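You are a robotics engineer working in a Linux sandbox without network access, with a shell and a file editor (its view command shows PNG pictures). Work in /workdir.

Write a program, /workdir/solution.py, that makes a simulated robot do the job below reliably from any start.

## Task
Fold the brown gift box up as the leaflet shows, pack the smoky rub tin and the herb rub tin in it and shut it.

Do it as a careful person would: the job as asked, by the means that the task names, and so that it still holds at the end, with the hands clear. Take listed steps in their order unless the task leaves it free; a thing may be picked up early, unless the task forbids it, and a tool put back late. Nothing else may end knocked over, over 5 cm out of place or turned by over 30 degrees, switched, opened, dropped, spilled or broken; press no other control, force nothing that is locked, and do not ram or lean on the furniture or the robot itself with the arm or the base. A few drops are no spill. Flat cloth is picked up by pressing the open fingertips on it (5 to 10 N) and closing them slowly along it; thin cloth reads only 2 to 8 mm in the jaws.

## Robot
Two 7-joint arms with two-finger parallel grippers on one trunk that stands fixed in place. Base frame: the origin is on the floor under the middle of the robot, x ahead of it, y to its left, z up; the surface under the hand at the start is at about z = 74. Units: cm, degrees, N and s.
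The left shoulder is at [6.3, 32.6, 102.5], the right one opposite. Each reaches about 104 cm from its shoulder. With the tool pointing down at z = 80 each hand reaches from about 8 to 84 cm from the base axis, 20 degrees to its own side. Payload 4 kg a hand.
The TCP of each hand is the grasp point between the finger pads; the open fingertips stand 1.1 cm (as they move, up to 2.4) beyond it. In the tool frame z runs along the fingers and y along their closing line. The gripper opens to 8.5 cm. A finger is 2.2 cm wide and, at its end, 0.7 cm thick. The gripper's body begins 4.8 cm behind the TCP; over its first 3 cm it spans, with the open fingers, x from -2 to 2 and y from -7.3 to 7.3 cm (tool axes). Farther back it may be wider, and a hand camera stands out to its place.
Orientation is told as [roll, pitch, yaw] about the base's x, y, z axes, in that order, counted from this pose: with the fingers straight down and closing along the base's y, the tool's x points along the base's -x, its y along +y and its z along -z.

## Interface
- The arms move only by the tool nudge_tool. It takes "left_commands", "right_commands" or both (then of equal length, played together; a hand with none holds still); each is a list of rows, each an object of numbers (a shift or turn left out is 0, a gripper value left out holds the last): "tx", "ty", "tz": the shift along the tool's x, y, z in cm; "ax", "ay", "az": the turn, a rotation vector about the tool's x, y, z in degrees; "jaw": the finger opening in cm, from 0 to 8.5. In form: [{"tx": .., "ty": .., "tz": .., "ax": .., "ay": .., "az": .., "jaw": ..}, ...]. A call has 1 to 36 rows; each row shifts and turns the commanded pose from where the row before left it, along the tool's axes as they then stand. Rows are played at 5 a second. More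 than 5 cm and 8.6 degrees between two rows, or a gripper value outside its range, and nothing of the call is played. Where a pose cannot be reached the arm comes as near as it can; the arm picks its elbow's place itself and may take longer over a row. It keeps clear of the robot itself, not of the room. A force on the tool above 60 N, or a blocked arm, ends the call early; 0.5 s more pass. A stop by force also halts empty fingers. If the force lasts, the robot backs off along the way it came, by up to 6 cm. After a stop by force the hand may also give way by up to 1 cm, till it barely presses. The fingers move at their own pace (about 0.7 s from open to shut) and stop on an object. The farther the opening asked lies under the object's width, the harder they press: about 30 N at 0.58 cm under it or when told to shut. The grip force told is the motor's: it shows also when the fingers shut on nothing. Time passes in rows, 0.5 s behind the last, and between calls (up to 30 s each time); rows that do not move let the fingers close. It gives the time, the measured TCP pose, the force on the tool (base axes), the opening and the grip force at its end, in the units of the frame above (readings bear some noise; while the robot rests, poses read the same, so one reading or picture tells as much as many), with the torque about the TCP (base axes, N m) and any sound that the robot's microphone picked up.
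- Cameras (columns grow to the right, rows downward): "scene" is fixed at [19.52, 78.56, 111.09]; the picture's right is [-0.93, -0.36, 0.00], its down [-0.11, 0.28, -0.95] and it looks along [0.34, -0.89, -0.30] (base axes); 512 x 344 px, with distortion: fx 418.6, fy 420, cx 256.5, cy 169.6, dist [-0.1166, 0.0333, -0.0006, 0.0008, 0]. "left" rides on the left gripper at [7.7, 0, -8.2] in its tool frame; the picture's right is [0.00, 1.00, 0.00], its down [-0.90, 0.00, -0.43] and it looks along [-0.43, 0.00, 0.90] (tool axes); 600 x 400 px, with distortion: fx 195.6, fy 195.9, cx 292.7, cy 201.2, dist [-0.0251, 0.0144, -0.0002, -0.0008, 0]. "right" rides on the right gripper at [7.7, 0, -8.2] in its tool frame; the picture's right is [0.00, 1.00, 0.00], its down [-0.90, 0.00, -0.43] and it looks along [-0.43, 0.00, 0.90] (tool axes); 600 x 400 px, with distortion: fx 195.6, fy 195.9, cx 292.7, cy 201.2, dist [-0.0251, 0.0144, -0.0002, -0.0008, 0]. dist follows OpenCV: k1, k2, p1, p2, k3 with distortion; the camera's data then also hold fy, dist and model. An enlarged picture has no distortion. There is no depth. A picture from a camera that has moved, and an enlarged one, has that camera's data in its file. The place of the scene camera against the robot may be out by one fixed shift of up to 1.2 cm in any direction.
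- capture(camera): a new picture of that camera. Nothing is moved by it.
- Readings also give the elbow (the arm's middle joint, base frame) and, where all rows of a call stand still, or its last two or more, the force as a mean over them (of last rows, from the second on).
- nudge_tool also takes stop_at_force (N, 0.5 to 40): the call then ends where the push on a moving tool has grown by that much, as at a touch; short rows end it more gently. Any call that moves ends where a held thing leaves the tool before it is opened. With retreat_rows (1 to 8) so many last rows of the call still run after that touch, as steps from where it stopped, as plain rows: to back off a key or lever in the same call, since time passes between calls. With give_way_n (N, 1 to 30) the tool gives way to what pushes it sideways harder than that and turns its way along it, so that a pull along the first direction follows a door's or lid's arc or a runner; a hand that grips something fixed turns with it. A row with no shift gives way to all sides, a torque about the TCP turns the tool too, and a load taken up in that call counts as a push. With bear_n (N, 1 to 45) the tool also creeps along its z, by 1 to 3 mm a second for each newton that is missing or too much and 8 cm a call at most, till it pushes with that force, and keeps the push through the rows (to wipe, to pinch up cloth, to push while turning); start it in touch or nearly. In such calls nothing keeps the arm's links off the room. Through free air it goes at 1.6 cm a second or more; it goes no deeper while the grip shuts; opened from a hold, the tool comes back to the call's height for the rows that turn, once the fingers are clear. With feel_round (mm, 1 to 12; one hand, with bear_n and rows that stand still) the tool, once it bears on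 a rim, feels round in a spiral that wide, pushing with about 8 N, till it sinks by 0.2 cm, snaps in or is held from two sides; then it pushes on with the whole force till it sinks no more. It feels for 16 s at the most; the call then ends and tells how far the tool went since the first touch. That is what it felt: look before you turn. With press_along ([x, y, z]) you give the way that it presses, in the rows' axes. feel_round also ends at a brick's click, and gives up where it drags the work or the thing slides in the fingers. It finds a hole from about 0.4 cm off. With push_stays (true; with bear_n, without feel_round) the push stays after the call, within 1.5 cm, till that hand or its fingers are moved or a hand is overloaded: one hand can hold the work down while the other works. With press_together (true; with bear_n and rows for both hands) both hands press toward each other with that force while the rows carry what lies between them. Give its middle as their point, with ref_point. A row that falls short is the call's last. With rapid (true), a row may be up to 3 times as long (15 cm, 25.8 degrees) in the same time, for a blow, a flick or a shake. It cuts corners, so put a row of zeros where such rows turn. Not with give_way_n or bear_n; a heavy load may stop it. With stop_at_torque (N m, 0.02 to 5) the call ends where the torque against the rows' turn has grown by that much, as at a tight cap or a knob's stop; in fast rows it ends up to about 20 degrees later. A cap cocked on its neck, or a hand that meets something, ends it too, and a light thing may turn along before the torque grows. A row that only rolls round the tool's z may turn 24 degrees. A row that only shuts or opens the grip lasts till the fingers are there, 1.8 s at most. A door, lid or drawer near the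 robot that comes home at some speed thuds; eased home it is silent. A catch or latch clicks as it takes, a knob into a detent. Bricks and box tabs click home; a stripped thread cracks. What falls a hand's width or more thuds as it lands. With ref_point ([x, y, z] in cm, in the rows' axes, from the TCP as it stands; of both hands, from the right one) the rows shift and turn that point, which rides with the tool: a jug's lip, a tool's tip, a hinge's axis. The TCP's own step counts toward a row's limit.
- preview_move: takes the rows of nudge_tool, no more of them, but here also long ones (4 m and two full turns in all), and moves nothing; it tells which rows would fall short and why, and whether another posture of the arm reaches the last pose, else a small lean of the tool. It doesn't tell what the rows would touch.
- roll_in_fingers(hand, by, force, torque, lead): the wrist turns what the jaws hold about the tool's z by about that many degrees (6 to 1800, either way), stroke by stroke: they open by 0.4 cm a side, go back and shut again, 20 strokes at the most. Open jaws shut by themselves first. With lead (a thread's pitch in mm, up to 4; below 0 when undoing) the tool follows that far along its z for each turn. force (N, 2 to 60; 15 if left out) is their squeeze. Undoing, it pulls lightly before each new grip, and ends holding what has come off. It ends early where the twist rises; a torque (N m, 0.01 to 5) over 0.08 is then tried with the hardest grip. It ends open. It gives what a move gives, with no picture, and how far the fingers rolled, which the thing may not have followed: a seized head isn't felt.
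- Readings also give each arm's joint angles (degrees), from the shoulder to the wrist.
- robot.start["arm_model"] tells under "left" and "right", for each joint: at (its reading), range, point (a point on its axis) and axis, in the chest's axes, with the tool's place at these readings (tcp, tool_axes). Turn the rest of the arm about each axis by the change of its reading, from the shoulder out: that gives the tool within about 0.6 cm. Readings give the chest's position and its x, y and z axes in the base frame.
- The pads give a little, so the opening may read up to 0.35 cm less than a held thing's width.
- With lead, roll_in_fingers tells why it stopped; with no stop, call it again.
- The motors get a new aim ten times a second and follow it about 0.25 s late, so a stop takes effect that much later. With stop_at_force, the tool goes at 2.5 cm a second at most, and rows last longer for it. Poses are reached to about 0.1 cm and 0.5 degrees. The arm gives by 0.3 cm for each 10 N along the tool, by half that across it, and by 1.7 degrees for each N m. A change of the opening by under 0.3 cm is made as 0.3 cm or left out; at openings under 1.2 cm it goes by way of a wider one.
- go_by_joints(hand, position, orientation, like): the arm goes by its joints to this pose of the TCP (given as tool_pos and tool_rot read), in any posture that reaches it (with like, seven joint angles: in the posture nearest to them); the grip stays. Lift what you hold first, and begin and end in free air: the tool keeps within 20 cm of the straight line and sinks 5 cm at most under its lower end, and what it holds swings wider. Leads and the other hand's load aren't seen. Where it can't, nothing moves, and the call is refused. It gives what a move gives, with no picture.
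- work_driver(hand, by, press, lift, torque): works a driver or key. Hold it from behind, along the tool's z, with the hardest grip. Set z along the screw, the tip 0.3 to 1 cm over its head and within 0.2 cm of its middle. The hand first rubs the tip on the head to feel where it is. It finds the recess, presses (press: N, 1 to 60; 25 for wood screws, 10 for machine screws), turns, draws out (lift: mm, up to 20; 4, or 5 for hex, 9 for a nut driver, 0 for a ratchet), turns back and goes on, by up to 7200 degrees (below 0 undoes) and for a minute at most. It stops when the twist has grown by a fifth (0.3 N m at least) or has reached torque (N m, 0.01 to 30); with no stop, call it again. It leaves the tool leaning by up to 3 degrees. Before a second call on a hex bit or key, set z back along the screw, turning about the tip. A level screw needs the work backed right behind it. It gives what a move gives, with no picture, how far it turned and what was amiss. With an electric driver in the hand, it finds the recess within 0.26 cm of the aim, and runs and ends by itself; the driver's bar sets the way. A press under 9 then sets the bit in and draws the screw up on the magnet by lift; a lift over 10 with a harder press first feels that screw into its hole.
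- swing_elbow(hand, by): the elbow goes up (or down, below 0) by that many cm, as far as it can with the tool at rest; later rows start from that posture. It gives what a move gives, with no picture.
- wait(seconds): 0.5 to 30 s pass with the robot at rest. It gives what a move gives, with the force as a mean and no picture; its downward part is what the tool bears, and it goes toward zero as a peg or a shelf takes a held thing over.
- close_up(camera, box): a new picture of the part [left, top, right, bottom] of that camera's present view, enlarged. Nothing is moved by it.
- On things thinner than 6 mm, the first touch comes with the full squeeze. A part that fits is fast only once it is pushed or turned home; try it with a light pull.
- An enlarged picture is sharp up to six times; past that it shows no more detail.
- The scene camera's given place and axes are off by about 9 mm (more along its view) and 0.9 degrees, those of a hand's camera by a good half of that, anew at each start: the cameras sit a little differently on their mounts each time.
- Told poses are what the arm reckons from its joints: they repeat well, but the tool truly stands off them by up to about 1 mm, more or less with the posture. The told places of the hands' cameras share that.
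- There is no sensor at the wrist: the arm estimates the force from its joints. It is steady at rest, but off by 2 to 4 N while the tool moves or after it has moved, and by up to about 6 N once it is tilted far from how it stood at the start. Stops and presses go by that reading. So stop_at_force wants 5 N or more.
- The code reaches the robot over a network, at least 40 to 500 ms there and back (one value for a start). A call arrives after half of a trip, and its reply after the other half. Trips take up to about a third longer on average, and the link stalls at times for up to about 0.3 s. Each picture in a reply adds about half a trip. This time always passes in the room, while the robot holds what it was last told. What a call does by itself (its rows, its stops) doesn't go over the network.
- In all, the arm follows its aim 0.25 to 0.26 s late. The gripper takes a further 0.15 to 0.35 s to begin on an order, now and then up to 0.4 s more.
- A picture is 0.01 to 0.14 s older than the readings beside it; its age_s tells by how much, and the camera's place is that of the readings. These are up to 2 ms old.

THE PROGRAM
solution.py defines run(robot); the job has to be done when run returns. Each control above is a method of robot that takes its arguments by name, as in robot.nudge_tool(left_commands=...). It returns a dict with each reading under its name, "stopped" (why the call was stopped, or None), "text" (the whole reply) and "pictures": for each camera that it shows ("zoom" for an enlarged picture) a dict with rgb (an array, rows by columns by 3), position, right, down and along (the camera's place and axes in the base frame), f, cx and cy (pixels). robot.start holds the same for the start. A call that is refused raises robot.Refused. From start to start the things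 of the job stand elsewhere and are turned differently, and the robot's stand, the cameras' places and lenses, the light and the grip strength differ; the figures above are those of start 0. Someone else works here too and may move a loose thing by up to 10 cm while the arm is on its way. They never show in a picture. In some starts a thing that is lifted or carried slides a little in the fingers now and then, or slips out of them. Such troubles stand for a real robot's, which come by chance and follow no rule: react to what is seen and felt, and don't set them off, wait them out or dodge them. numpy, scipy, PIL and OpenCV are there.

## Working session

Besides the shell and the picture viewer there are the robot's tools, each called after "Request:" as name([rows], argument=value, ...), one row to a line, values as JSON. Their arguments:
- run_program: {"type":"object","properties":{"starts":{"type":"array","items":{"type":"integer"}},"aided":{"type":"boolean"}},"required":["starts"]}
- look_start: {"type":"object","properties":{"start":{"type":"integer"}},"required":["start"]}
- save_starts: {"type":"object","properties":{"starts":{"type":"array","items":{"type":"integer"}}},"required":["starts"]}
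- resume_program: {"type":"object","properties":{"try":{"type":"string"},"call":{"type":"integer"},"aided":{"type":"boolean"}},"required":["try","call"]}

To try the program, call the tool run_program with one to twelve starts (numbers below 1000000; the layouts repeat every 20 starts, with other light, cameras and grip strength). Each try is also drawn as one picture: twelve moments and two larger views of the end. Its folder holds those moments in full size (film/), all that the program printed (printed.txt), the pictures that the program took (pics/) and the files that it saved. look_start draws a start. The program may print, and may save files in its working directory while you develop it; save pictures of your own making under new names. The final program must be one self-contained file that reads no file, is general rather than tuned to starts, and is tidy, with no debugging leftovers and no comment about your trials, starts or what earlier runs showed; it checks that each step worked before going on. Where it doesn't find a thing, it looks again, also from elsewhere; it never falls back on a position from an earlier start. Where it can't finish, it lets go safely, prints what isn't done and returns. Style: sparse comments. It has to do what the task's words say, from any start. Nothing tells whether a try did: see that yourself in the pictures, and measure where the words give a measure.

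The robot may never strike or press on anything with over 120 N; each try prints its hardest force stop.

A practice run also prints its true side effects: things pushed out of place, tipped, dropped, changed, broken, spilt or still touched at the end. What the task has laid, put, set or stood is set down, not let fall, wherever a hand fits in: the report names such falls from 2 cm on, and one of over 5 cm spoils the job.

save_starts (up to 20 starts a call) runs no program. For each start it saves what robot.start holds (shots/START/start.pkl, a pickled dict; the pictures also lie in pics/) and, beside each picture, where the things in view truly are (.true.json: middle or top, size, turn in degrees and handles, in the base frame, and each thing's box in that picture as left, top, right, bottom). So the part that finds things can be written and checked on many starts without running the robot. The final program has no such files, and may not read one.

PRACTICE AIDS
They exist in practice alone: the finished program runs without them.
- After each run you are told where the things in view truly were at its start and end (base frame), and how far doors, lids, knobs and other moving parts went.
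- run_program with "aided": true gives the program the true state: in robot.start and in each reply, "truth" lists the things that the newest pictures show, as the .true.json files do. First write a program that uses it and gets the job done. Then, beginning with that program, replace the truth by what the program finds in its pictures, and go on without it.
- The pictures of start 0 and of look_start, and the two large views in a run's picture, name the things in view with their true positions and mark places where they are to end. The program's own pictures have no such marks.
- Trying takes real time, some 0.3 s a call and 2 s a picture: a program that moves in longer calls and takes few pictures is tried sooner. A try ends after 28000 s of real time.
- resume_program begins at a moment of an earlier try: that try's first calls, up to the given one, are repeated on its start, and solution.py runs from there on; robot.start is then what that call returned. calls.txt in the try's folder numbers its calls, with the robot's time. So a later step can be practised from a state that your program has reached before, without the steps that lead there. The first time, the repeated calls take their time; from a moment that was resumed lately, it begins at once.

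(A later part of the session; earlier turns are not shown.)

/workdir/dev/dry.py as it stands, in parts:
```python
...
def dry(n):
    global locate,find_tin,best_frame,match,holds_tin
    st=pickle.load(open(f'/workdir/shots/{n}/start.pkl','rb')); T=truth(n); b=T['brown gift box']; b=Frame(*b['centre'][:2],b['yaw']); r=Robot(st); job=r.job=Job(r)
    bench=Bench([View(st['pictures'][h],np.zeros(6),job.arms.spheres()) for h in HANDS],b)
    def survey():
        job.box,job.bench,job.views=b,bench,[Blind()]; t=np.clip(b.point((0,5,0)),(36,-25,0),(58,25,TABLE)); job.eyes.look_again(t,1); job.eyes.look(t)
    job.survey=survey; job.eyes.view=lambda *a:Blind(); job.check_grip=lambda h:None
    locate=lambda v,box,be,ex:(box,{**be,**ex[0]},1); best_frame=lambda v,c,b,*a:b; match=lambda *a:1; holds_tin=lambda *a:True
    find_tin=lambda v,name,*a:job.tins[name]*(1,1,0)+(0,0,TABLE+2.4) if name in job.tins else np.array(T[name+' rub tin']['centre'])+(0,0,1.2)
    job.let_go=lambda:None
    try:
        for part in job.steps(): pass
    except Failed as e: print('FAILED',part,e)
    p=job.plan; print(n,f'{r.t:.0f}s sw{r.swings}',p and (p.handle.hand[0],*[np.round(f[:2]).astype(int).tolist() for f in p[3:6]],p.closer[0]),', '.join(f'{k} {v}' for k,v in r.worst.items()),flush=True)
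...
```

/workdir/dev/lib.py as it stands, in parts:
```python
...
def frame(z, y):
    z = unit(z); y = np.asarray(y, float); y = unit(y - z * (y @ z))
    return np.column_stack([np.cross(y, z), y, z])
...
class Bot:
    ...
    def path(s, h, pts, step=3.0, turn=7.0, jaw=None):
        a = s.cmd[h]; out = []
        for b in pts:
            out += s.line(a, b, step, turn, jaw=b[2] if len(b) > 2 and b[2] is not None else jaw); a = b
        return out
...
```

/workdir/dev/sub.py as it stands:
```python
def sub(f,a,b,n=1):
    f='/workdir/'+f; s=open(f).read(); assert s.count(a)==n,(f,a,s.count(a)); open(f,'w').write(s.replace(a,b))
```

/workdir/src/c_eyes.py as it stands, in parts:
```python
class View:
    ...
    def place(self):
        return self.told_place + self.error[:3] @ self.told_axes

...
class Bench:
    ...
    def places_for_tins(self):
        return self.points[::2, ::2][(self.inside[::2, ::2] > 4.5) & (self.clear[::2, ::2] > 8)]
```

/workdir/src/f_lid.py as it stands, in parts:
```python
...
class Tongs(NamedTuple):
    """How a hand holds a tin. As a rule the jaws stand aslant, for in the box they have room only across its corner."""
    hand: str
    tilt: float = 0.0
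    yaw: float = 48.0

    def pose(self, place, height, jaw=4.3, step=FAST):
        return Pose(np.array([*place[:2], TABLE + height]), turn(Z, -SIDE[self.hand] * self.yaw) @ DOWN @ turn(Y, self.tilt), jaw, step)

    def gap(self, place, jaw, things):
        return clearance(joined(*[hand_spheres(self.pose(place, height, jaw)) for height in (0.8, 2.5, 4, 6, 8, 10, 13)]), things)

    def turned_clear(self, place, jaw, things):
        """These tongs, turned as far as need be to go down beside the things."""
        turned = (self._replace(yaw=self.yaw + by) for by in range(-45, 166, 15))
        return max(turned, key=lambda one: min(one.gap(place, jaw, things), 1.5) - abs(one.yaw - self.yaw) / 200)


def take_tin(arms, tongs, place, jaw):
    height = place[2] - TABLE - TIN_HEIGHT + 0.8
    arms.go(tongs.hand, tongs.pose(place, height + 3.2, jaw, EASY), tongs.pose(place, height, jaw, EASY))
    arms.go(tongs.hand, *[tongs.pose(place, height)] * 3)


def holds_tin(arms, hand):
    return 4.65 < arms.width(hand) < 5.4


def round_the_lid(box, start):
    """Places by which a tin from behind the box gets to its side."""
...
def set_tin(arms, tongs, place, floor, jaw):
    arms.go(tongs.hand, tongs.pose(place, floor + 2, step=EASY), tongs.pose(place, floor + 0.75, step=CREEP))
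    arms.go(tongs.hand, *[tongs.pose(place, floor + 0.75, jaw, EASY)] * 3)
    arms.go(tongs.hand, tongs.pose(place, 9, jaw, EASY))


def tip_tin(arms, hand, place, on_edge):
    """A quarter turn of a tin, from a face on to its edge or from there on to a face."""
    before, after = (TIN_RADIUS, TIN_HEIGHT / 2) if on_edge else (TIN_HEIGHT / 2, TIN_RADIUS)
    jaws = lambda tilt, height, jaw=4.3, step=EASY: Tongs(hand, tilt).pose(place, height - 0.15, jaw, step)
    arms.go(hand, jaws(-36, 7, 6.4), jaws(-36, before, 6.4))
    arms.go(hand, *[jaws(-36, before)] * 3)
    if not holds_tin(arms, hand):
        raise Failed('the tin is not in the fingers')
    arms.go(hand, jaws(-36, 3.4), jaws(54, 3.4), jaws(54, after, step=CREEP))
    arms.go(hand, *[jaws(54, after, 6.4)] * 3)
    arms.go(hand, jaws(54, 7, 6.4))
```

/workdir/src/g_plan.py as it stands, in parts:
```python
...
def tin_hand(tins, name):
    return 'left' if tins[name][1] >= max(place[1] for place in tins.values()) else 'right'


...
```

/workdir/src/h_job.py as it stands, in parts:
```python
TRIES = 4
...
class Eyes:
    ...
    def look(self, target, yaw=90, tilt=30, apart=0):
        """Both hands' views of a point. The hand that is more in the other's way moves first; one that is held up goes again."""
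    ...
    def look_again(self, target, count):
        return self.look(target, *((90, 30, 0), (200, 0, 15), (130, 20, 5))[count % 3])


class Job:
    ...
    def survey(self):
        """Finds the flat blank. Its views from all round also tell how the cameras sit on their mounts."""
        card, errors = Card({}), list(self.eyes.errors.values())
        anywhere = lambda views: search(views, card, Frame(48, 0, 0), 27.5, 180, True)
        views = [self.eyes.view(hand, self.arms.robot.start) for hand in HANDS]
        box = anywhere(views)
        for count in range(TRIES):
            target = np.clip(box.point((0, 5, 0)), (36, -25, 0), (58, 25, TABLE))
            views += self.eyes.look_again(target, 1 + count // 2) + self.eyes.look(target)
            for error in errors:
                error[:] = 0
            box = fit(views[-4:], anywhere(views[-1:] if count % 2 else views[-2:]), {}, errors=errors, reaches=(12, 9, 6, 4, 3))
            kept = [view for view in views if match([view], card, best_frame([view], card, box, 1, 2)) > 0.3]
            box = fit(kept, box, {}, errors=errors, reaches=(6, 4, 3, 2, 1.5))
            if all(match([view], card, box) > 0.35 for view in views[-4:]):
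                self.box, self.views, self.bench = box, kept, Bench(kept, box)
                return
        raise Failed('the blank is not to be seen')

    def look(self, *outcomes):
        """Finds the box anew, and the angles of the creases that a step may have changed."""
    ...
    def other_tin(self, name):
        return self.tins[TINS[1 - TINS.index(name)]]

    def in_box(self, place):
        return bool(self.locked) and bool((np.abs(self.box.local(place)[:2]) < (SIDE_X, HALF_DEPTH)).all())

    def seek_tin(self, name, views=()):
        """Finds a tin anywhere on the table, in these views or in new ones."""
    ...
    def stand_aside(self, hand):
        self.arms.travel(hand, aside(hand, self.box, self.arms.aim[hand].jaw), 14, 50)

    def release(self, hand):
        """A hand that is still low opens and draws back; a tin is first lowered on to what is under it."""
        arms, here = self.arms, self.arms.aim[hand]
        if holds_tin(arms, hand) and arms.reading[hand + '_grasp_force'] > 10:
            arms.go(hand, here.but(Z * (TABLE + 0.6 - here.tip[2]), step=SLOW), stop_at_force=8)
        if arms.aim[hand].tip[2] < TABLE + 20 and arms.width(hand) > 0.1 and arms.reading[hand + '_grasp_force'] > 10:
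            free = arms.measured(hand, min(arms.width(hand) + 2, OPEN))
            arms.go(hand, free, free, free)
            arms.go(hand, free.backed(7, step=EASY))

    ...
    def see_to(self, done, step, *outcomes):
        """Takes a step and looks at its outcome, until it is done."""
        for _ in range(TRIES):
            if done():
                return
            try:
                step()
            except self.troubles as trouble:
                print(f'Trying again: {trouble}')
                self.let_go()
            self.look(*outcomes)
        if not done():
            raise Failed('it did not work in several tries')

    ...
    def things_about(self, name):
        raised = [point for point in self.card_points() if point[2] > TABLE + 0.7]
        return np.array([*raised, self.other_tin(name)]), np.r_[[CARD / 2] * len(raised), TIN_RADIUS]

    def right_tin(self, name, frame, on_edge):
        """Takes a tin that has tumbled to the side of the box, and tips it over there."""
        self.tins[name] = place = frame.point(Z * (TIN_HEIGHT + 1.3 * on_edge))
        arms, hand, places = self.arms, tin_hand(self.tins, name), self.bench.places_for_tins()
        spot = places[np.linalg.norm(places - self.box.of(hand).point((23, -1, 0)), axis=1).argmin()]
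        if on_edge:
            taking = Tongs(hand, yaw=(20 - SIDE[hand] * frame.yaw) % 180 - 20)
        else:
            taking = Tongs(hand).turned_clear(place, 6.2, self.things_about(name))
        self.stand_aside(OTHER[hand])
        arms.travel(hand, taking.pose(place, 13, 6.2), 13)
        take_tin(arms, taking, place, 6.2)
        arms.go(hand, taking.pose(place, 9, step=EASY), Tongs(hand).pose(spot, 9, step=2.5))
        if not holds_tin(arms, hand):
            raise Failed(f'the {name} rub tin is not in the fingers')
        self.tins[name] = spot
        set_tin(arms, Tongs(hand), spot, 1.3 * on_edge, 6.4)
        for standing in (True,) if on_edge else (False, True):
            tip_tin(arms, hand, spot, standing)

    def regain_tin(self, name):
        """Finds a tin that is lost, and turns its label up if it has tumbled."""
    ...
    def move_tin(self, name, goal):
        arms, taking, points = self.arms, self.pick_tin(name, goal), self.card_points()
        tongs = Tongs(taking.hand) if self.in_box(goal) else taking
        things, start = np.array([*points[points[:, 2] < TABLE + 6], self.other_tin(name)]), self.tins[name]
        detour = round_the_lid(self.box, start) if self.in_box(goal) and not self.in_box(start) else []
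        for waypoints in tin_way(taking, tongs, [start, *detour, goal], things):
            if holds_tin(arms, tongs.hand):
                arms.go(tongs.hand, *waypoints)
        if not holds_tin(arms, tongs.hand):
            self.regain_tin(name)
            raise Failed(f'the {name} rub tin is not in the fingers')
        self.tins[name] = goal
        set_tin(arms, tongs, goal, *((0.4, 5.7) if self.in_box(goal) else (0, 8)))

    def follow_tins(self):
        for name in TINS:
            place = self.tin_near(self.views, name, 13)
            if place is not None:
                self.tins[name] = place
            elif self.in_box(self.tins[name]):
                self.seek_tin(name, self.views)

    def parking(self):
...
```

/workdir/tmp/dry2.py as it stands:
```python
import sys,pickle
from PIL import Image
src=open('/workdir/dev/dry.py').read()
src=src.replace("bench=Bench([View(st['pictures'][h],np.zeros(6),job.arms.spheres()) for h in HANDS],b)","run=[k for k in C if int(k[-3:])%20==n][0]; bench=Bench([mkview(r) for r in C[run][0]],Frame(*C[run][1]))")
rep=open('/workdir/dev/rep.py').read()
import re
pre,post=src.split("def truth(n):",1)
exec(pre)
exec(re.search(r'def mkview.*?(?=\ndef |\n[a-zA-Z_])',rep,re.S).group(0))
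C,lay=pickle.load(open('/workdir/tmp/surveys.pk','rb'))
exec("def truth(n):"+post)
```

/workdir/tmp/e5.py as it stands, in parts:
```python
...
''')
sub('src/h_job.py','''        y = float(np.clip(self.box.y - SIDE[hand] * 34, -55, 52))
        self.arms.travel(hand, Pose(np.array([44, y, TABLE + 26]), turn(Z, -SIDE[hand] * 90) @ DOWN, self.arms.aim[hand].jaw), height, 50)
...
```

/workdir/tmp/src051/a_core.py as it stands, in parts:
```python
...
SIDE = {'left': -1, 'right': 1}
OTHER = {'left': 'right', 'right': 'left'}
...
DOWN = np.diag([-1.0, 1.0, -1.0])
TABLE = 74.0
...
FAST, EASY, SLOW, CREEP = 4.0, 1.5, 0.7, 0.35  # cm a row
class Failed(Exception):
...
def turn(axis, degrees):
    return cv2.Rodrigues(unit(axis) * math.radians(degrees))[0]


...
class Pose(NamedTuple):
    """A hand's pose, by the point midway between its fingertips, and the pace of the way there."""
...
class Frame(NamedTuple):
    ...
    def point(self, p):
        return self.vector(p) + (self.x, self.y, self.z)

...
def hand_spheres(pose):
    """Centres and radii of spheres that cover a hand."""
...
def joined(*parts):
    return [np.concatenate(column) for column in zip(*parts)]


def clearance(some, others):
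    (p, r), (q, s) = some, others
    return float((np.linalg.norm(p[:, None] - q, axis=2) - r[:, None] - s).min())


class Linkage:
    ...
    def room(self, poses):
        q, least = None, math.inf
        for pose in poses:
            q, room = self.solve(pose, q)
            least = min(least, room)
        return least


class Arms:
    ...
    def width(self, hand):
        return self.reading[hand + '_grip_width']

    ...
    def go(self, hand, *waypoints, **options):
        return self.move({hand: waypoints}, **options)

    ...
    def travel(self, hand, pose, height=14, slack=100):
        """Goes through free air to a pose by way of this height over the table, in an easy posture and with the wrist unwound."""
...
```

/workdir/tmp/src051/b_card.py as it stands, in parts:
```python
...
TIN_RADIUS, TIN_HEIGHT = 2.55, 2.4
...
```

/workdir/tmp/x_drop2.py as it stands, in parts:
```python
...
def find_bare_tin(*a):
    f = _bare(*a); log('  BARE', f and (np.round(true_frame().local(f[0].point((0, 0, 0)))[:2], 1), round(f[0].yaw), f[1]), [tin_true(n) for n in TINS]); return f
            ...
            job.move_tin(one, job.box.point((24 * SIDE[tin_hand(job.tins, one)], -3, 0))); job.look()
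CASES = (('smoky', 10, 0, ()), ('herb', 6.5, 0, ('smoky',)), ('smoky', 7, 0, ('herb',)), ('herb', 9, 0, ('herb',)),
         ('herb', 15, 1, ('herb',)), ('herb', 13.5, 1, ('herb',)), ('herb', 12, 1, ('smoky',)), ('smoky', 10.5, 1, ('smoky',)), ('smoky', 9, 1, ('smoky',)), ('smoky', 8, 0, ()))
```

```bash
cd /workdir && export OMP_NUM_THREADS=1 && python3 - <<'EOF'
import sys; sys.path.insert(0,'dev')
from sub import sub
sub('src/f_lid.py','''return 4.65 < arms.width(hand) < 5.4''','''return 4.65 < arms.width(hand) < 5.9''')
sub('src/h_job.py','''        for count in range(TRIES):
            views = self.eyes.look_again(self.box.point((0, 0, 0)), count // 2)
            bare = find_bare_tin(views, self.bench, self.other_tin(name))
            if bare:
                self.right_tin(name, *bare)
                continue
            with contextlib.suppress(Failed):
                return self.seek_tin(name, views)
        raise Failed(f'the {name} rub tin is not to be seen')
''','''        for _ in range(TRIES):
            self.look()
            bare = find_bare_tin(self.views, self.bench, self.other_tin(name))
            if not bare:
                break
            self.right_tin(name, *bare)
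        self.seek_tin(name, self.views)
''')
sub('src/h_job.py','''            elif self.in_box(self.tins[name]):
                self.seek_tin(name, self.views)
''','''            elif self.in_box(self.tins[name]):
                self.regain_tin(name)
''')
sub('tmp/x_drop2.py',"(('smoky', 10, 0, ()), ('herb', 6.5","(('smoky', 12, 1, ()), ('herb', 6.5")
sub('tmp/x_drop2.py',"('herb', 12, 1, ('smoky',))","('herb', 11, 1, ('smoky',))")
EOF
sh dev/mk.sh tmp/state.py tmp/x_drop2.py
```

```text
(no output)
```

Request:
resume_program(try="047_start198", call=260, aided=true)

```text
start 198: the program ran to its end; ended at 830 s after 123 calls; force stops 0; side effects: rub herb was dropped, not set down; herb rub tin was let fall 6 cm into its place; picture: runs/055_start198/film.png
truly, at the start (base frame, cm): brown gift box middle [51.1, -3.8, 74.1], turned -89.0 degrees; smoky rub tin middle [37.5, 8.0, 75.2], turned 98.0 degrees; brown gift box inside top [51.5, -3.8, 74.3], turned -89.0 degrees; herb rub tin middle [50.5, -41.3, 75.2], turned -24.0 degrees; brown gift box left wall top middle [50.9, 10.4, 74.1], turned to -0.0 degrees (shut 90.0, open 0.0); brown gift box left inner wall middle [50.8, 13.4, 74.1], turned to -0.0 degrees (shut 90.0, open 0.0); brown gift box left outer wall middle [50.9, 7.3, 74.1], turned to -0.0 degrees (shut 90.0, open 0.0); brown gift box left back ear middle [58.7, 6.6, 74.1], turned to 0.0 degrees (shut 90.0, open 0.0); brown gift box left front ear middle [43.2, 6.3, 74.1], turned to -0.0 degrees (shut 90.0, open 0.0); brown gift box left lid wing middle [66.6, 5.6, 74.1], turned to 0.0 degrees (shut 90.0, open 0.0); brown gift box back wall middle [59.0, -3.7, 74.1], turned to -0.0 degrees (shut 90.0, open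 0.0); brown gift box front wall middle [43.2, -3.9, 74.1], turned to 0.0 degrees (shut 90.0, open 0.0); brown gift box lid middle [66.7, -3.5, 74.1], turned to -0.0 degrees (shut 90.0, open 0.0); brown gift box right inner wall middle [51.4, -21.0, 74.1], turned to -0.0 degrees (shut 90.0, open 0.0); brown gift box right wall top middle [51.3, -18.0, 74.1], turned to -0.0 degrees (shut 90.0, open 0.0); brown gift box tuck flap middle [74.1, -3.4, 74.1], turned to -0.0 degrees (shut 90.0, open 0.0)
truly, at the end (base frame, cm): brown gift box middle [50.9, -12.2, 74.1], turned -92.0 degrees; smoky rub tin middle [53.4, -9.8, 75.5], turned 15.0 degrees; brown gift box inside top [51.3, -12.2, 74.3], turned -92.0 degrees; herb rub tin middle [51.3, -16.6, 76.8], turned 21.0 degrees; brown gift box right wall top middle [50.6, -20.2, 79.7], turned to 82.5 degrees (shut 90.0, open 0.0); brown gift box right outer wall middle [50.6, -20.5, 76.9], turned to 89.5 degrees (shut 90.0, open 0.0); brown gift box right lid wing middle [58.8, -21.6, 83.7], turned to 0.1 degrees (shut 90.0, open 0.0); brown gift box right inner wall middle [50.7, -19.8, 77.1], turned to 96.6 degrees (shut 90.0, open 0.0); brown gift box right back ear middle [53.6, -20.3, 76.8], turned to 89.4 degrees (shut 90.0, open 0.0); brown gift box front wall middle [45.8, -12.0, 76.9], turned to 90.8 degrees (shut 90.0, open 0.0); brown gift box lid middle [59.1, -12.4, 83.6], turned to -36.2 degrees (shut 90.0, open 0.0); brown gift box back wall middle [56.1, -12.3, 76.9], turned to 89.4 degrees (shut 90.0, open 0.0); brown gift box tuck flap middle [63.5, -12.6, 89.6], turned to 0.6 degrees (shut 90.0, open 0.0); brown gift box left wall top middle [51.2, -4.1, 79.7], turned to 83.1 degrees (shut 90.0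, open 0.0); brown gift box left inner wall middle [51.2, -4.5, 77.1], turned to 96.1 degrees (shut 90.0, open 0.0); brown gift box left outer wall middle [51.2, -3.8, 76.9], turned to 89.5 degrees (shut 90.0, open 0.0)
truly, parts that move: brown gift box left wall top turns from 90 (shut) to 0 (open) degrees: -0 at the start, -0 to 83.1 on the way, 83.1 at the end; brown gift box left inner wall turns from 90 (shut) to 0 (open) degrees: -0 at the start, -0 to 96.1 on the way, 96.1 at the end; brown gift box left outer wall turns from 90 (shut) to 0 (open) degrees: -0 at the start, -0 to 89.5 on the way, 89.5 at the end; brown gift box left back ear turns from 90 (shut) to 0 (open) degrees: 0 at the start, 0 to 89.6 on the way, 89.4 at the end; brown gift box left front ear turns from 90 (shut) to 0 (open) degrees: -0 at the start, -0 to 89.4 on the way, 89.4 at the end; brown gift box left lid wing turns from 90 (shut) to 0 (open) degrees: 0 at the start, 0 to 0.2 on the way, 0.2 at the end; brown gift box back wall turns from 90 (shut) to 0 (open) degrees: -0 at the start, -0 to 89.4 on the way, 89.4 at the end; brown gift box front wall turns from 90 (shut) to 0 (open) degrees: 0 at the start, 0 to 91.4 on the way, 90.8 at the end
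Trying again: the smoky rub tin is not in the fingers
Trying again: the herb rub tin is not in the fingers
```

```bash
cd /workdir; cp tmp/v048.py solution.py; grep -E "CASE|BARE|SEEK|PACKED|PRINT|Trace|Error|Fail|STOP|box\(|KEY|F-?[0-9]+,-?[0-9]+,-?[0-9]{2}" runs/055_*/log.txt | sed 's/array//g; s/  */ /g; s/[][]//g' | cut -c1-130
```

```text
 SEEK smoky ((-27.2, -14.5, 1.2), 0)
 SEEK herb ((29. , 11.5, 1.2), 0)
CASE smoky 12 1
taketin1 673s LWT=83 RWT=82 L=-34 LOW=90 ROW=90 RBE=89 LBE=89 LIW=96 RIW=97 BW=89 FW=90 LFE=89 box(49.6,-12.1,-0.1) -90 t0 L:F-1,0
 BARE ((-18.4, 0.2), -1, False) ((-18.6, 0.2, 1.2), 180), ((29. , 11.5, 1.2), 0)
 BARE None ((-22.9, -0.7, 1.2), 0), ((29. , 11.5, 1.2), 0)
 SEEK smoky ((-22.9, -0.7, 1.2), 0)
PRINT Trying again: the smoky rub tin is not in the fingers
 PACKED ((-2.9, 0.2, 1.5), 0), ((28.9, 11.3, 1.2), 0) 767.0
CASE herb 6.5 0
 BARE ((3.8, 2.2), -80, True) ((-2.9, 0.2, 1.5), 0), ((3.9, 2.1, 2.9), 90)
taketin3 802s BW=83 box(50.0,-12.2,1.5) -90 t17 R:F2,-5,32 w6.67 e2.4 
taketin4 803s L=-53 BW=86 box(49.7,-12.2,0.5) -90 t6 R:F-1,0,16 w6.55 e1.1 
 STOP stopped in row 4 (right hand): the held thing left the tool; the commanded pose is now the
rightin1 807s L=-38 BW=89 box(50.6,-11.9,-0.1) -94 t0 R:F3,2,0 w4.32 
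PRINT Trying again: the herb rub tin is not in the fingers
 BARE ((2.8, 3.9), 3, True) ((-2.9, 2.5, 1.5), 0), ((4.5, 1.6, 2.9), 90)
taketin1 826s L=-36 box(50.9,-12.2,-0.1) -92 t0 R:F-2,-2,7 w6.36 
Traceback (most recent call last):
<run_path>.Failed: the herb rub tin is not in the fingers
```

```bash
cd /workdir && export OMP_NUM_THREADS=1 && python3 - <<'EOF'
import sys; sys.path.insert(0,'dev')
from sub import sub
sub('src/f_lid.py','''    yaw: float = 48.0

    def pose(self, place, height, jaw=4.3, step=FAST):
        return Pose(np.array([*place[:2], TABLE + height]), turn(Z, -SIDE[self.hand] * self.yaw) @ DOWN @ turn(Y, self.tilt), jaw, step)

    def gap(self, place, jaw, things):
        return clearance(joined(*[hand_spheres(self.pose(place, height, jaw)) for height in (0.8, 2.5, 4, 6, 8, 10, 13)]), things)
''','''    yaw: float = 48.0
    width: float = 2 * TIN_RADIUS

    def pose(self, place, height, jaw=None, step=FAST):
        R = turn(Z, -SIDE[self.hand] * self.yaw) @ DOWN @ turn(Y, self.tilt)
        return Pose(np.array([*place[:2], TABLE + height]), R, jaw or self.width - 0.8, step)

    def hold(self, arms):
        return -0.45 < arms.width(self.hand) - self.width < 0.8

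    def gap(self, place, jaw, things, heights=(0.8, 2.5, 4, 6, 8, 10, 13)):
        return clearance(joined(*[hand_spheres(self.pose(place, height, jaw)) for height in heights]), things)
''')
sub('src/f_lid.py','''def holds_tin(arms, hand):
    return 4.65 < arms.width(hand) < 5.9


''','')
sub('src/f_lid.py','''def tip_tin(arms, hand, place, on_edge):''','''def tongs_on_edge(hand, frame, things):
    """A tin on edge is taken across its round or by its faces, as the fingers have more room."""
    grips = [Tongs(hand, 0, (20 + by - SIDE[hand] * frame.yaw) % 180 - 20, width) for by, width in ((0, 2 * TIN_RADIUS), (90, TIN_HEIGHT))]
    return max(grips, key=lambda one: min(one.gap(frame, one.width + 1.1, things, [4.5]), 0))


def tip_tin(arms, hand, place, on_edge):''')
sub('src/f_lid.py','''jaw=4.3, step=EASY: Tongs''','''jaw=None, step=EASY: Tongs''')
sub('src/f_lid.py','''    if not holds_tin(arms, hand):''','''    if not Tongs(hand).hold(arms):''')
sub('src/h_job.py','''        if holds_tin(arms, hand) and arms.reading[hand + '_grasp_force'] > 10:''','''        if arms.width(hand) > 2 and arms.reading[hand + '_grasp_force'] > 10:''')
sub('src/h_job.py','''            if done():
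                return
            try:
                step()
''','''            try:
                if done():
                    return
                step()
''')
sub('src/h_job.py','''        if on_edge:
            taking = Tongs(hand, yaw=(20 - SIDE[hand] * frame.yaw) % 180 - 20)
        else:
            taking = Tongs(hand).turned_clear(place, 6.2, self.things_about(name))
        self.stand_aside(OTHER[hand])
        arms.travel(hand, taking.pose(place, 13, 6.2), 13)
        take_tin(arms, taking, place, 6.2)
        arms.go(hand, taking.pose(place, 9, step=EASY), Tongs(hand).pose(spot, 9, step=2.5))
        if not holds_tin(arms, hand):
            raise Failed(f'the {name} rub tin is not in the fingers')
        self.tins[name] = spot
        set_tin(arms, Tongs(hand), spot, 1.3 * on_edge, 6.4)
''','''        taking = tongs_on_edge(hand, frame, things) if on_edge else Tongs(hand).turned_clear(place, 6.2, things)
        tongs, jaw = taking._replace(yaw=Tongs(hand).yaw + 90 * (taking.width == TIN_HEIGHT)), taking.width + 1.1
        self.stand_aside(OTHER[hand])
        arms.travel(hand, taking.pose(place, 13, jaw), 13)
        take_tin(arms, taking, place, jaw)
        arms.go(hand, taking.pose(place, 9, step=EASY), tongs.pose(spot, 9, step=2.5))
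        if not tongs.hold(arms):
            raise Failed(f'the {name} rub tin is not in the fingers')
        self.tins[name] = spot
        set_tin(arms, tongs, spot, 1.3 * on_edge, jaw)
''')
sub('src/h_job.py','''arms, hand, places = self.arms, tin_hand(self.tins, name), self.bench.places_for_tins()''','''arms, hand, things, places = self.arms, tin_hand(self.tins, name), self.things_about(name), self.bench.places_for_tins()''')
sub('src/h_job.py','''            if holds_tin(arms, tongs.hand):''','''            if tongs.hold(arms):''')
sub('src/h_job.py','''        if not holds_tin(arms, tongs.hand):''','''        if not tongs.hold(arms):''')
sub('dev/dry.py','''holds_tin=lambda *a:True''','''Tongs.hold=lambda *a:True''')
EOF
grep -n holds_tin src/*.py; sh dev/mk.sh tmp/state.py tmp/x_drop2.py
```

```text
(no output)
```

Request:
resume_program(try="047_start198", call=260, aided=true)

```text
start 198: the program ran to its end; ended at 1671 s after 676 calls; force stops 0; side effects: rub smoky was dropped, not set down; smoky rub tin was let fall 6 cm into its place; picture: runs/056_start198/film.png
truly, at the start (base frame, cm): brown gift box middle [51.1, -3.8, 74.1], turned -89.0 degrees; smoky rub tin middle [37.5, 8.0, 75.2], turned 98.0 degrees; brown gift box inside top [51.5, -3.8, 74.3], turned -89.0 degrees; herb rub tin middle [50.5, -41.3, 75.2], turned -24.0 degrees; brown gift box left wall top middle [50.9, 10.4, 74.1], turned to -0.0 degrees (shut 90.0, open 0.0); brown gift box left inner wall middle [50.8, 13.4, 74.1], turned to -0.0 degrees (shut 90.0, open 0.0); brown gift box left outer wall middle [50.9, 7.3, 74.1], turned to -0.0 degrees (shut 90.0, open 0.0); brown gift box left back ear middle [58.7, 6.6, 74.1], turned to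 0.0 degrees (shut 90.0, open 0.0); brown gift box left front ear middle [43.2, 6.3, 74.1], turned to -0.0 degrees (shut 90.0, open 0.0); brown gift box left lid wing middle [66.6, 5.6, 74.1], turned to 0.0 degrees (shut 90.0, open 0.0); brown gift box back wall middle [59.0, -3.7, 74.1], turned to -0.0 degrees (shut 90.0, open 0.0); brown gift box front wall middle [43.2, -3.9, 74.1], turned to 0.0 degrees (shut 90.0, open 0.0); brown gift box lid middle [66.7, -3.5, 74.1], turned to -0.0 degrees (shut 90.0, open 0.0); brown gift box right inner wall middle [51.4, -21.0, 74.1], turned to -0.0 degrees (shut 90.0, open 0.0); brown gift box right wall top middle [51.3, -18.0, 74.1], turned to -0.0 degrees (shut 90.0, open 0.0); brown gift box tuck flap middle [74.1, -3.4, 74.1], turned to -0.0 degrees (shut 90.0, open 0.0)
truly, at the end (base frame, cm): brown gift box middle [51.9, -13.3, 74.1], turned -91.0 degrees; smoky rub tin middle [52.2, -2.1, 76.5], turned -15.0 degrees; brown gift box inside top [52.3, -13.3, 74.3], turned -91.0 degrees; herb rub tin middle [52.2, -16.1, 75.5], turned -126.0 degrees; brown gift box left lid wing middle [60.4, -4.2, 83.6], turned to 0.2 degrees (shut 90.0, open 0.0); brown gift box right lid wing middle [60.2, -22.6, 83.6], turned to 0.1 degrees (shut 90.0, open 0.0); brown gift box left wall top middle [52.0, -5.3, 79.7], turned to 85.3 degrees (shut 90.0, open 0.0); brown gift box right wall top middle [51.8, -21.3, 79.7], turned to 82.7 degrees (shut 90.0, open 0.0); brown gift box tuck flap middle [64.9, -13.5, 89.2], turned to 0.6 degrees (shut 90.0, open 0.0); brown gift box left outer wall middle [52.0, -5.0, 76.9], turned to 89.5 degrees (shut 90.0, open 0.0); brown gift box lid middle [60.3, -13.4, 83.5], turned to -38.4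 degrees (shut 90.0, open 0.0); brown gift box left back ear middle [54.9, -5.3, 76.8], turned to 89.4 degrees (shut 90.0, open 0.0); brown gift box left inner wall middle [52.0, -5.7, 77.0], turned to 93.9 degrees (shut 90.0, open 0.0); brown gift box right outer wall middle [51.8, -21.7, 76.9], turned to 89.5 degrees (shut 90.0, open 0.0); brown gift box right back ear middle [54.7, -21.4, 76.8], turned to 89.4 degrees (shut 90.0, open 0.0); brown gift box right inner wall middle [51.8, -21.0, 77.1], turned to 96.5 degrees (shut 90.0, open 0.0)
truly, parts that move: brown gift box left wall top turns from 90 (shut) to 0 (open) degrees: -0 at the start, -0 to 85.3 on the way, 85.3 at the end; brown gift box left inner wall turns from 90 (shut) to 0 (open) degrees: -0 at the start, -0 to 96.1 on the way, 93.9 at the end; brown gift box left outer wall turns from 90 (shut) to 0 (open) degrees: -0 at the start, -0 to 89.6 on the way, 89.5 at the end; brown gift box left back ear turns from 90 (shut) to 0 (open) degrees: 0 at the start, 0 to 89.5 on the way, 89.4 at the end; brown gift box left front ear turns from 90 (shut) to 0 (open) degrees: -0 at the start, -0 to 89.5 on the way, 89.4 at the end; brown gift box left lid wing turns from 90 (shut) to 0 (open) degrees: 0 at the start, 0 to 0.2 on the way, 0.2 at the end; brown gift box back wall turns from 90 (shut) to 0 (open) degrees: -0 at the start, -0 to 89.3 on the way, 89.1 at the end; brown gift box front wall turns from 90 (shut) to 0 (open) degrees: 0 at the start, 0 to 89.9 on the way, 89.9 at the end
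Trying again: the smoky rub tin is not in the fingers
Trying again: the herb rub tin is not in the fingers
Trying again: the smoky rub tin is not in the fingers
Trying again: the herb rub tin is not in the fingers
Trying again: the herb rub tin is not in the fingers
Trying again: the herb rub tin is not in the fingers
Trying again: the herb rub tin is not in the fingers
Trying again: the smoky rub tin is not in the fingers
Trying again: the smoky rub tin is not in the fingers
Trying again: the smoky rub tin is not where it was
Trying again: the smoky rub tin is not where it was
Trying again: the smoky rub tin is not where it was
```

```bash
cd /workdir; cp tmp/v048.py solution.py; grep -E "CASE|BARE|PACKED|PRINT|Trace|Error|Fail|STOP|box\(|KEY|F-?[0-9]+,-?[0-9]+,-?[0-9]{2}" runs/056_*/log.txt | sed 's/array//g; s/  */ /g; s/[][]//g' | cut -c1-110
```

```text
CASE smoky 12 1
taketin1 673s LWT=83 RWT=82 L=-34 LOW=90 ROW=90 RBE=89 LBE=89 LIW=96 RIW=97 BW=89 FW=90 LFE=89 box(49.6,-12.1,
 BARE ((-14.7, 0.7), 57, True) ((-14.8, 0.7, 2.6), 90), ((28.6, 11.5, 1.2), 0)
taketin3 696s box(49.6,-12.5,-0.1) -90 t0 L:w6.24 
 BARE ((-23.2, -1.4), 2, False) ((-23.4, -1.5, 1.2), 180), ((28.6, 11.5, 1.2), 0)
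 BARE None ((-23.3, -1.6, 1.2), 0), ((28.6, 11.5, 1.2), 0)
PRINT Trying again: the smoky rub tin is not in the fingers
 PACKED ((-3. , 0.2, 1.5), 0), ((28.6, 11.4, 1.2), 0) 799.0
CASE herb 6.5 0
 BARE ((2.2, 0.3), 2, False) ((-3.4, 0.1, 1.5), 0), ((2. , 0.6, 1.5), 180)
 BARE None ((-3.4, 0.2, 1.5), 0), ((22.4, -0.7, 1.2), 0)
PRINT Trying again: the herb rub tin is not in the fingers
 PACKED ((-3.4, 0.3, 1.5), 0), ((2.8, 0.4, 1.5), 0) 906.6
taketin1 917s box(49.9,-12.5,-0.1) -90 t0 L:w6.24 
taketin2 919s box(50.2,-12.6,-0.1) -90 t0 L:w4.99 
CASE smoky 7 0
 BARE ((-5.4, 0. ), 91, True) ((-5.4, 0.1, 2.9), 90), ((2.8, 0.2, 1.5), 0)
 BARE None ((-22.5, -1.2, 1.2), 0), ((2.8, 0.3, 1.5), 0)
PRINT Trying again: the smoky rub tin is not in the fingers
 PACKED ((-2.9, 0.3, 1.5), 0), ((2.8, 0.3, 1.5), 0) 1026.4
CASE herb 9 0
 BARE ((18.1, 2. ), 86, True) ((-2.9, 0.3, 1.5), 0), ((18.3, 2.1, 2.6), 90)
 BARE None ((-2.9, 0.3, 1.5), 0), ((23.2, -0.9, 1.2), 0)
PRINT Trying again: the herb rub tin is not in the fingers
 PACKED ((-2.9, 0.3, 1.5), 0), ((3. , 0.4, 1.5), 0) 1143.0
CASE herb 15 1
 BARE None ((-2.9, 0.3, 1.5), 0), ((12.9, 0.6, 1.2), 0)
PRINT Trying again: the herb rub tin is not in the fingers
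 PACKED ((-2.9, 0.3, 1.5), 0), ((3. , 0.5, 1.5), 0) 1224.5
taketin1 1235s box(50.5,-12.6,0.0) -91 t1 R:w6.19 
CASE herb 13.5 1
 BARE None ((-2.9, 0.2, 1.5), 0), ((12.8, 0.4, 1.2), 0)
PRINT Trying again: the herb rub tin is not in the fingers
 PACKED ((-2.9, 0.2, 1.5), 0), ((2.9, 0.3, 1.5), 0) 1306.5
CASE herb 11 1
 BARE ((13.9, 0.3), 2, False) ((-2.9, 0.2, 1.5), 0), ((13.9, 0.3, 1.2), 180)
 BARE None ((-2.9, 0.2, 1.5), 0), ((22.8, -1.6, 1.2), 0)
PRINT Trying again: the herb rub tin is not in the fingers
 PACKED ((-2.9, 0.2, 1.5), 0), ((2.9, 0.5, 1.5), 0) 1434.2
taketin1 1445s LWT=85 box(51.1,-12.7,-0.1) -90 t0 L:w6.29 
taketin2 1446s LIW=94 box(51.5,-13.0,-0.1) -90 t0 L:w5.04 
CASE smoky 10.5 1
 BARE ((-15.8, 0.2), 1, False) ((-16. , 0.2, 1.2), 180), ((2.9, 0.4, 1.5), 0)
 BARE None ((-23. , -0.3, 1.2), 0), ((2.9, 0.4, 1.5), 0)
PRINT Trying again: the smoky rub tin is not in the fingers
settin2 1558s L=-38 box(51.8,-13.1,-0.1) -91 t0 L:w5.76 
 PACKED ((-2.8, 0.2, 1.5), 0), ((2.9, 0.4, 1.5), 0) 1566.4
taketin1 1577s box(51.8,-13.1,0.1) -91 t2 L:w6.29 
taketin2 1578s box(51.9,-13.1,-0.1) -91 t0 L:w5.04 
CASE smoky 9 1
 BARE None ((-11.2, 0.1, 2.5), 39), ((2.8, 0.3, 1.5), 0)
PRINT Trying again: the smoky rub tin is not in the fingers
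 BARE None ((-11.2, 0.1, 2.5), 39), ((2.8, 0.3, 1.5), 0)
PRINT Trying again: the smoky rub tin is not where it was
 BARE None ((-11.2, 0.1, 2.5), 39), ((2.8, 0.3, 1.5), 0)
PRINT Trying again: the smoky rub tin is not where it was
 BARE None ((-11.2, 0.1, 2.5), 39), ((2.8, 0.3, 1.5), 0)
PRINT Trying again: the smoky rub tin is not where it was
Traceback (most recent call last):
<run_path>.Failed: it did not work in several tries
```

```bash
cd /workdir && export OMP_NUM_THREADS=1 && sed -i 's/global locate,find_tin,best_frame,match,holds_tin/global locate,find_tin,best_frame,match/' dev/dry.py && cat src/*.py > solution.py && python3 -m py_compile solution.py && rm -rf __pycache__ && cp solution.py tmp/v057.py && (python3 -m pyflakes solution.py 2>&1 | head); awk 'length>150' solution.py | wc -l; wc -l solution.py; python3 tmp/dry2.py 1 13 15 2>&1 | cut -c1-300
sed -n '/    def card_points/,/    def parking/p' src/h_job.py
```

```text
python3.13: No module named pyflakes
0
1717 solution.py
1 814s sw9 ('l', [46, 6], [48, -2], [46, -21], 'r') 
13 827s sw10 ('l', [40, 4], [46, 0], [46, 17], 'l') raise_side lq7 -29.3, rise<travel lq6 -3.6, travel<fold_tuck lq6 -4.1
15 763s sw9 ('l', [44, 6], [48, 2], [46, 21], 'l') 
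    def card_points(self):
        return placed(np.array([self.box[:3]]), Card(self.folds).points)[0]

    def things_about(self, name):
        raised = [point for point in self.card_points() if point[2] > TABLE + 0.7]
        return np.array([*raised, self.other_tin(name)]), np.r_[[CARD / 2] * len(raised), TIN_RADIUS]

    def right_tin(self, name, frame, on_edge):
        """Takes a tin that has tumbled to the side of the box, and tips it over there."""
        self.tins[name] = place = frame.point(Z * (TIN_HEIGHT + 1.3 * on_edge))
        arms, hand, things, places = self.arms, tin_hand(self.tins, name), self.things_about(name), self.bench.places_for_tins()
        spot = places[np.linalg.norm(places - self.box.of(hand).point((23, -1, 0)), axis=1).argmin()]
        taking = tongs_on_edge(hand, frame, things) if on_edge else Tongs(hand).turned_clear(place, 6.2, things)
        tongs, jaw = taking._replace(yaw=Tongs(hand).yaw + 90 * (taking.width == TIN_HEIGHT)), taking.width + 1.1
        self.stand_aside(OTHER[hand])
        arms.travel(hand, taking.pose(place, 13, jaw), 13)
        take_tin(arms, taking, place, jaw)
        arms.go(hand, taking.pose(place, 9, step=EASY), tongs.pose(spot, 9, step=2.5))
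        if not tongs.hold(arms):
            raise Failed(f'the {name} rub tin is not in the fingers')
        self.tins[name] = spot
        set_tin(arms, tongs, spot, 1.3 * on_edge, jaw)
        for standing in (True,) if on_edge else (False, True):
            tip_tin(arms, hand, spot, standing)

    def regain_tin(self, name):
        """Finds a tin that is lost, and turns its label up if it has tumbled."""
        for _ in range(TRIES):
            self.look()
            bare = find_bare_tin(self.views, self.bench, self.other_tin(name))
            if not bare:
                break
            self.right_tin(name, *bare)
        self.seek_tin(name, self.views)

    def pick_tin(self, name, goal):
        """Looks on the way down, as the tin may have been moved."""
        arms, hand, things = self.arms, tin_hand(self.tins, name), self.things_about(name)
        self.stand_aside(OTHER[hand])
        for _ in range(TRIES):
            tongs = Tongs(hand) if self.in_box(goal) else tongs_for(arms, hand, self.tins[name], goal)
            jaw, heights = (8, (13, 5)) if tongs.gap(self.tins[name], 8, things) > 1.5 else (6.2, (13, 8.5))
            tongs = tongs.turned_clear(self.tins[name], jaw, things)
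            arms.travel(hand, tongs.pose(self.tins[name], heights[0], jaw), heights[0])
            for height in heights:
                arms.go(hand, *[tongs.pose(self.tins[name], height, jaw)] * 2)
                place = self.tin_near([self.eyes.view(hand)], name, 12)
                if place is None:
                    self.regain_tin(name)
                    raise Failed(f'the {name} rub tin is not where it was')
                moved, self.tins[name] = math.dist(place[:2], self.tins[name][:2]) > 1.5, place
                if moved:
                    break
            else:
                take_tin(arms, tongs, place, jaw)
                return tongs
        raise Failed(f'the {name} rub tin keeps moving')

    def move_tin(self, name, goal):
        arms, taking, points = self.arms, self.pick_tin(name, goal), self.card_points()
        tongs = Tongs(taking.hand) if self.in_box(goal) else taking
        things, start = np.array([*points[points[:, 2] < TABLE + 6], self.other_tin(name)]), self.tins[name]
        detour = round_the_lid(self.box, start) if self.in_box(goal) and not self.in_box(start) else []
        for waypoints in tin_way(taking, tongs, [start, *detour, goal], things):
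            if tongs.hold(arms):
                arms.go(tongs.hand, *waypoints)
        if not tongs.hold(arms):
            self.regain_tin(name)
            raise Failed(f'the {name} rub tin is not in the fingers')
        self.tins[name] = goal
        set_tin(arms, tongs, goal, *((0.4, 5.7) if self.in_box(goal) else (0, 8)))

    def follow_tins(self):
        for name in TINS:
            place = self.tin_near(self.views, name, 13)
            if place is not None:
                self.tins[name] = place
            elif self.in_box(self.tins[name]):
                self.regain_tin(name)

    def parking(self):
```

```bash
cd /workdir && cat src/*.py | diff - solution.py && diff solution.py tmp/v057.py && wc -l solution.py && ls runs | tail -5
```

```text
1717 solution.py
052_start198
053_start198
054_start198
055_start198
056_start198
```

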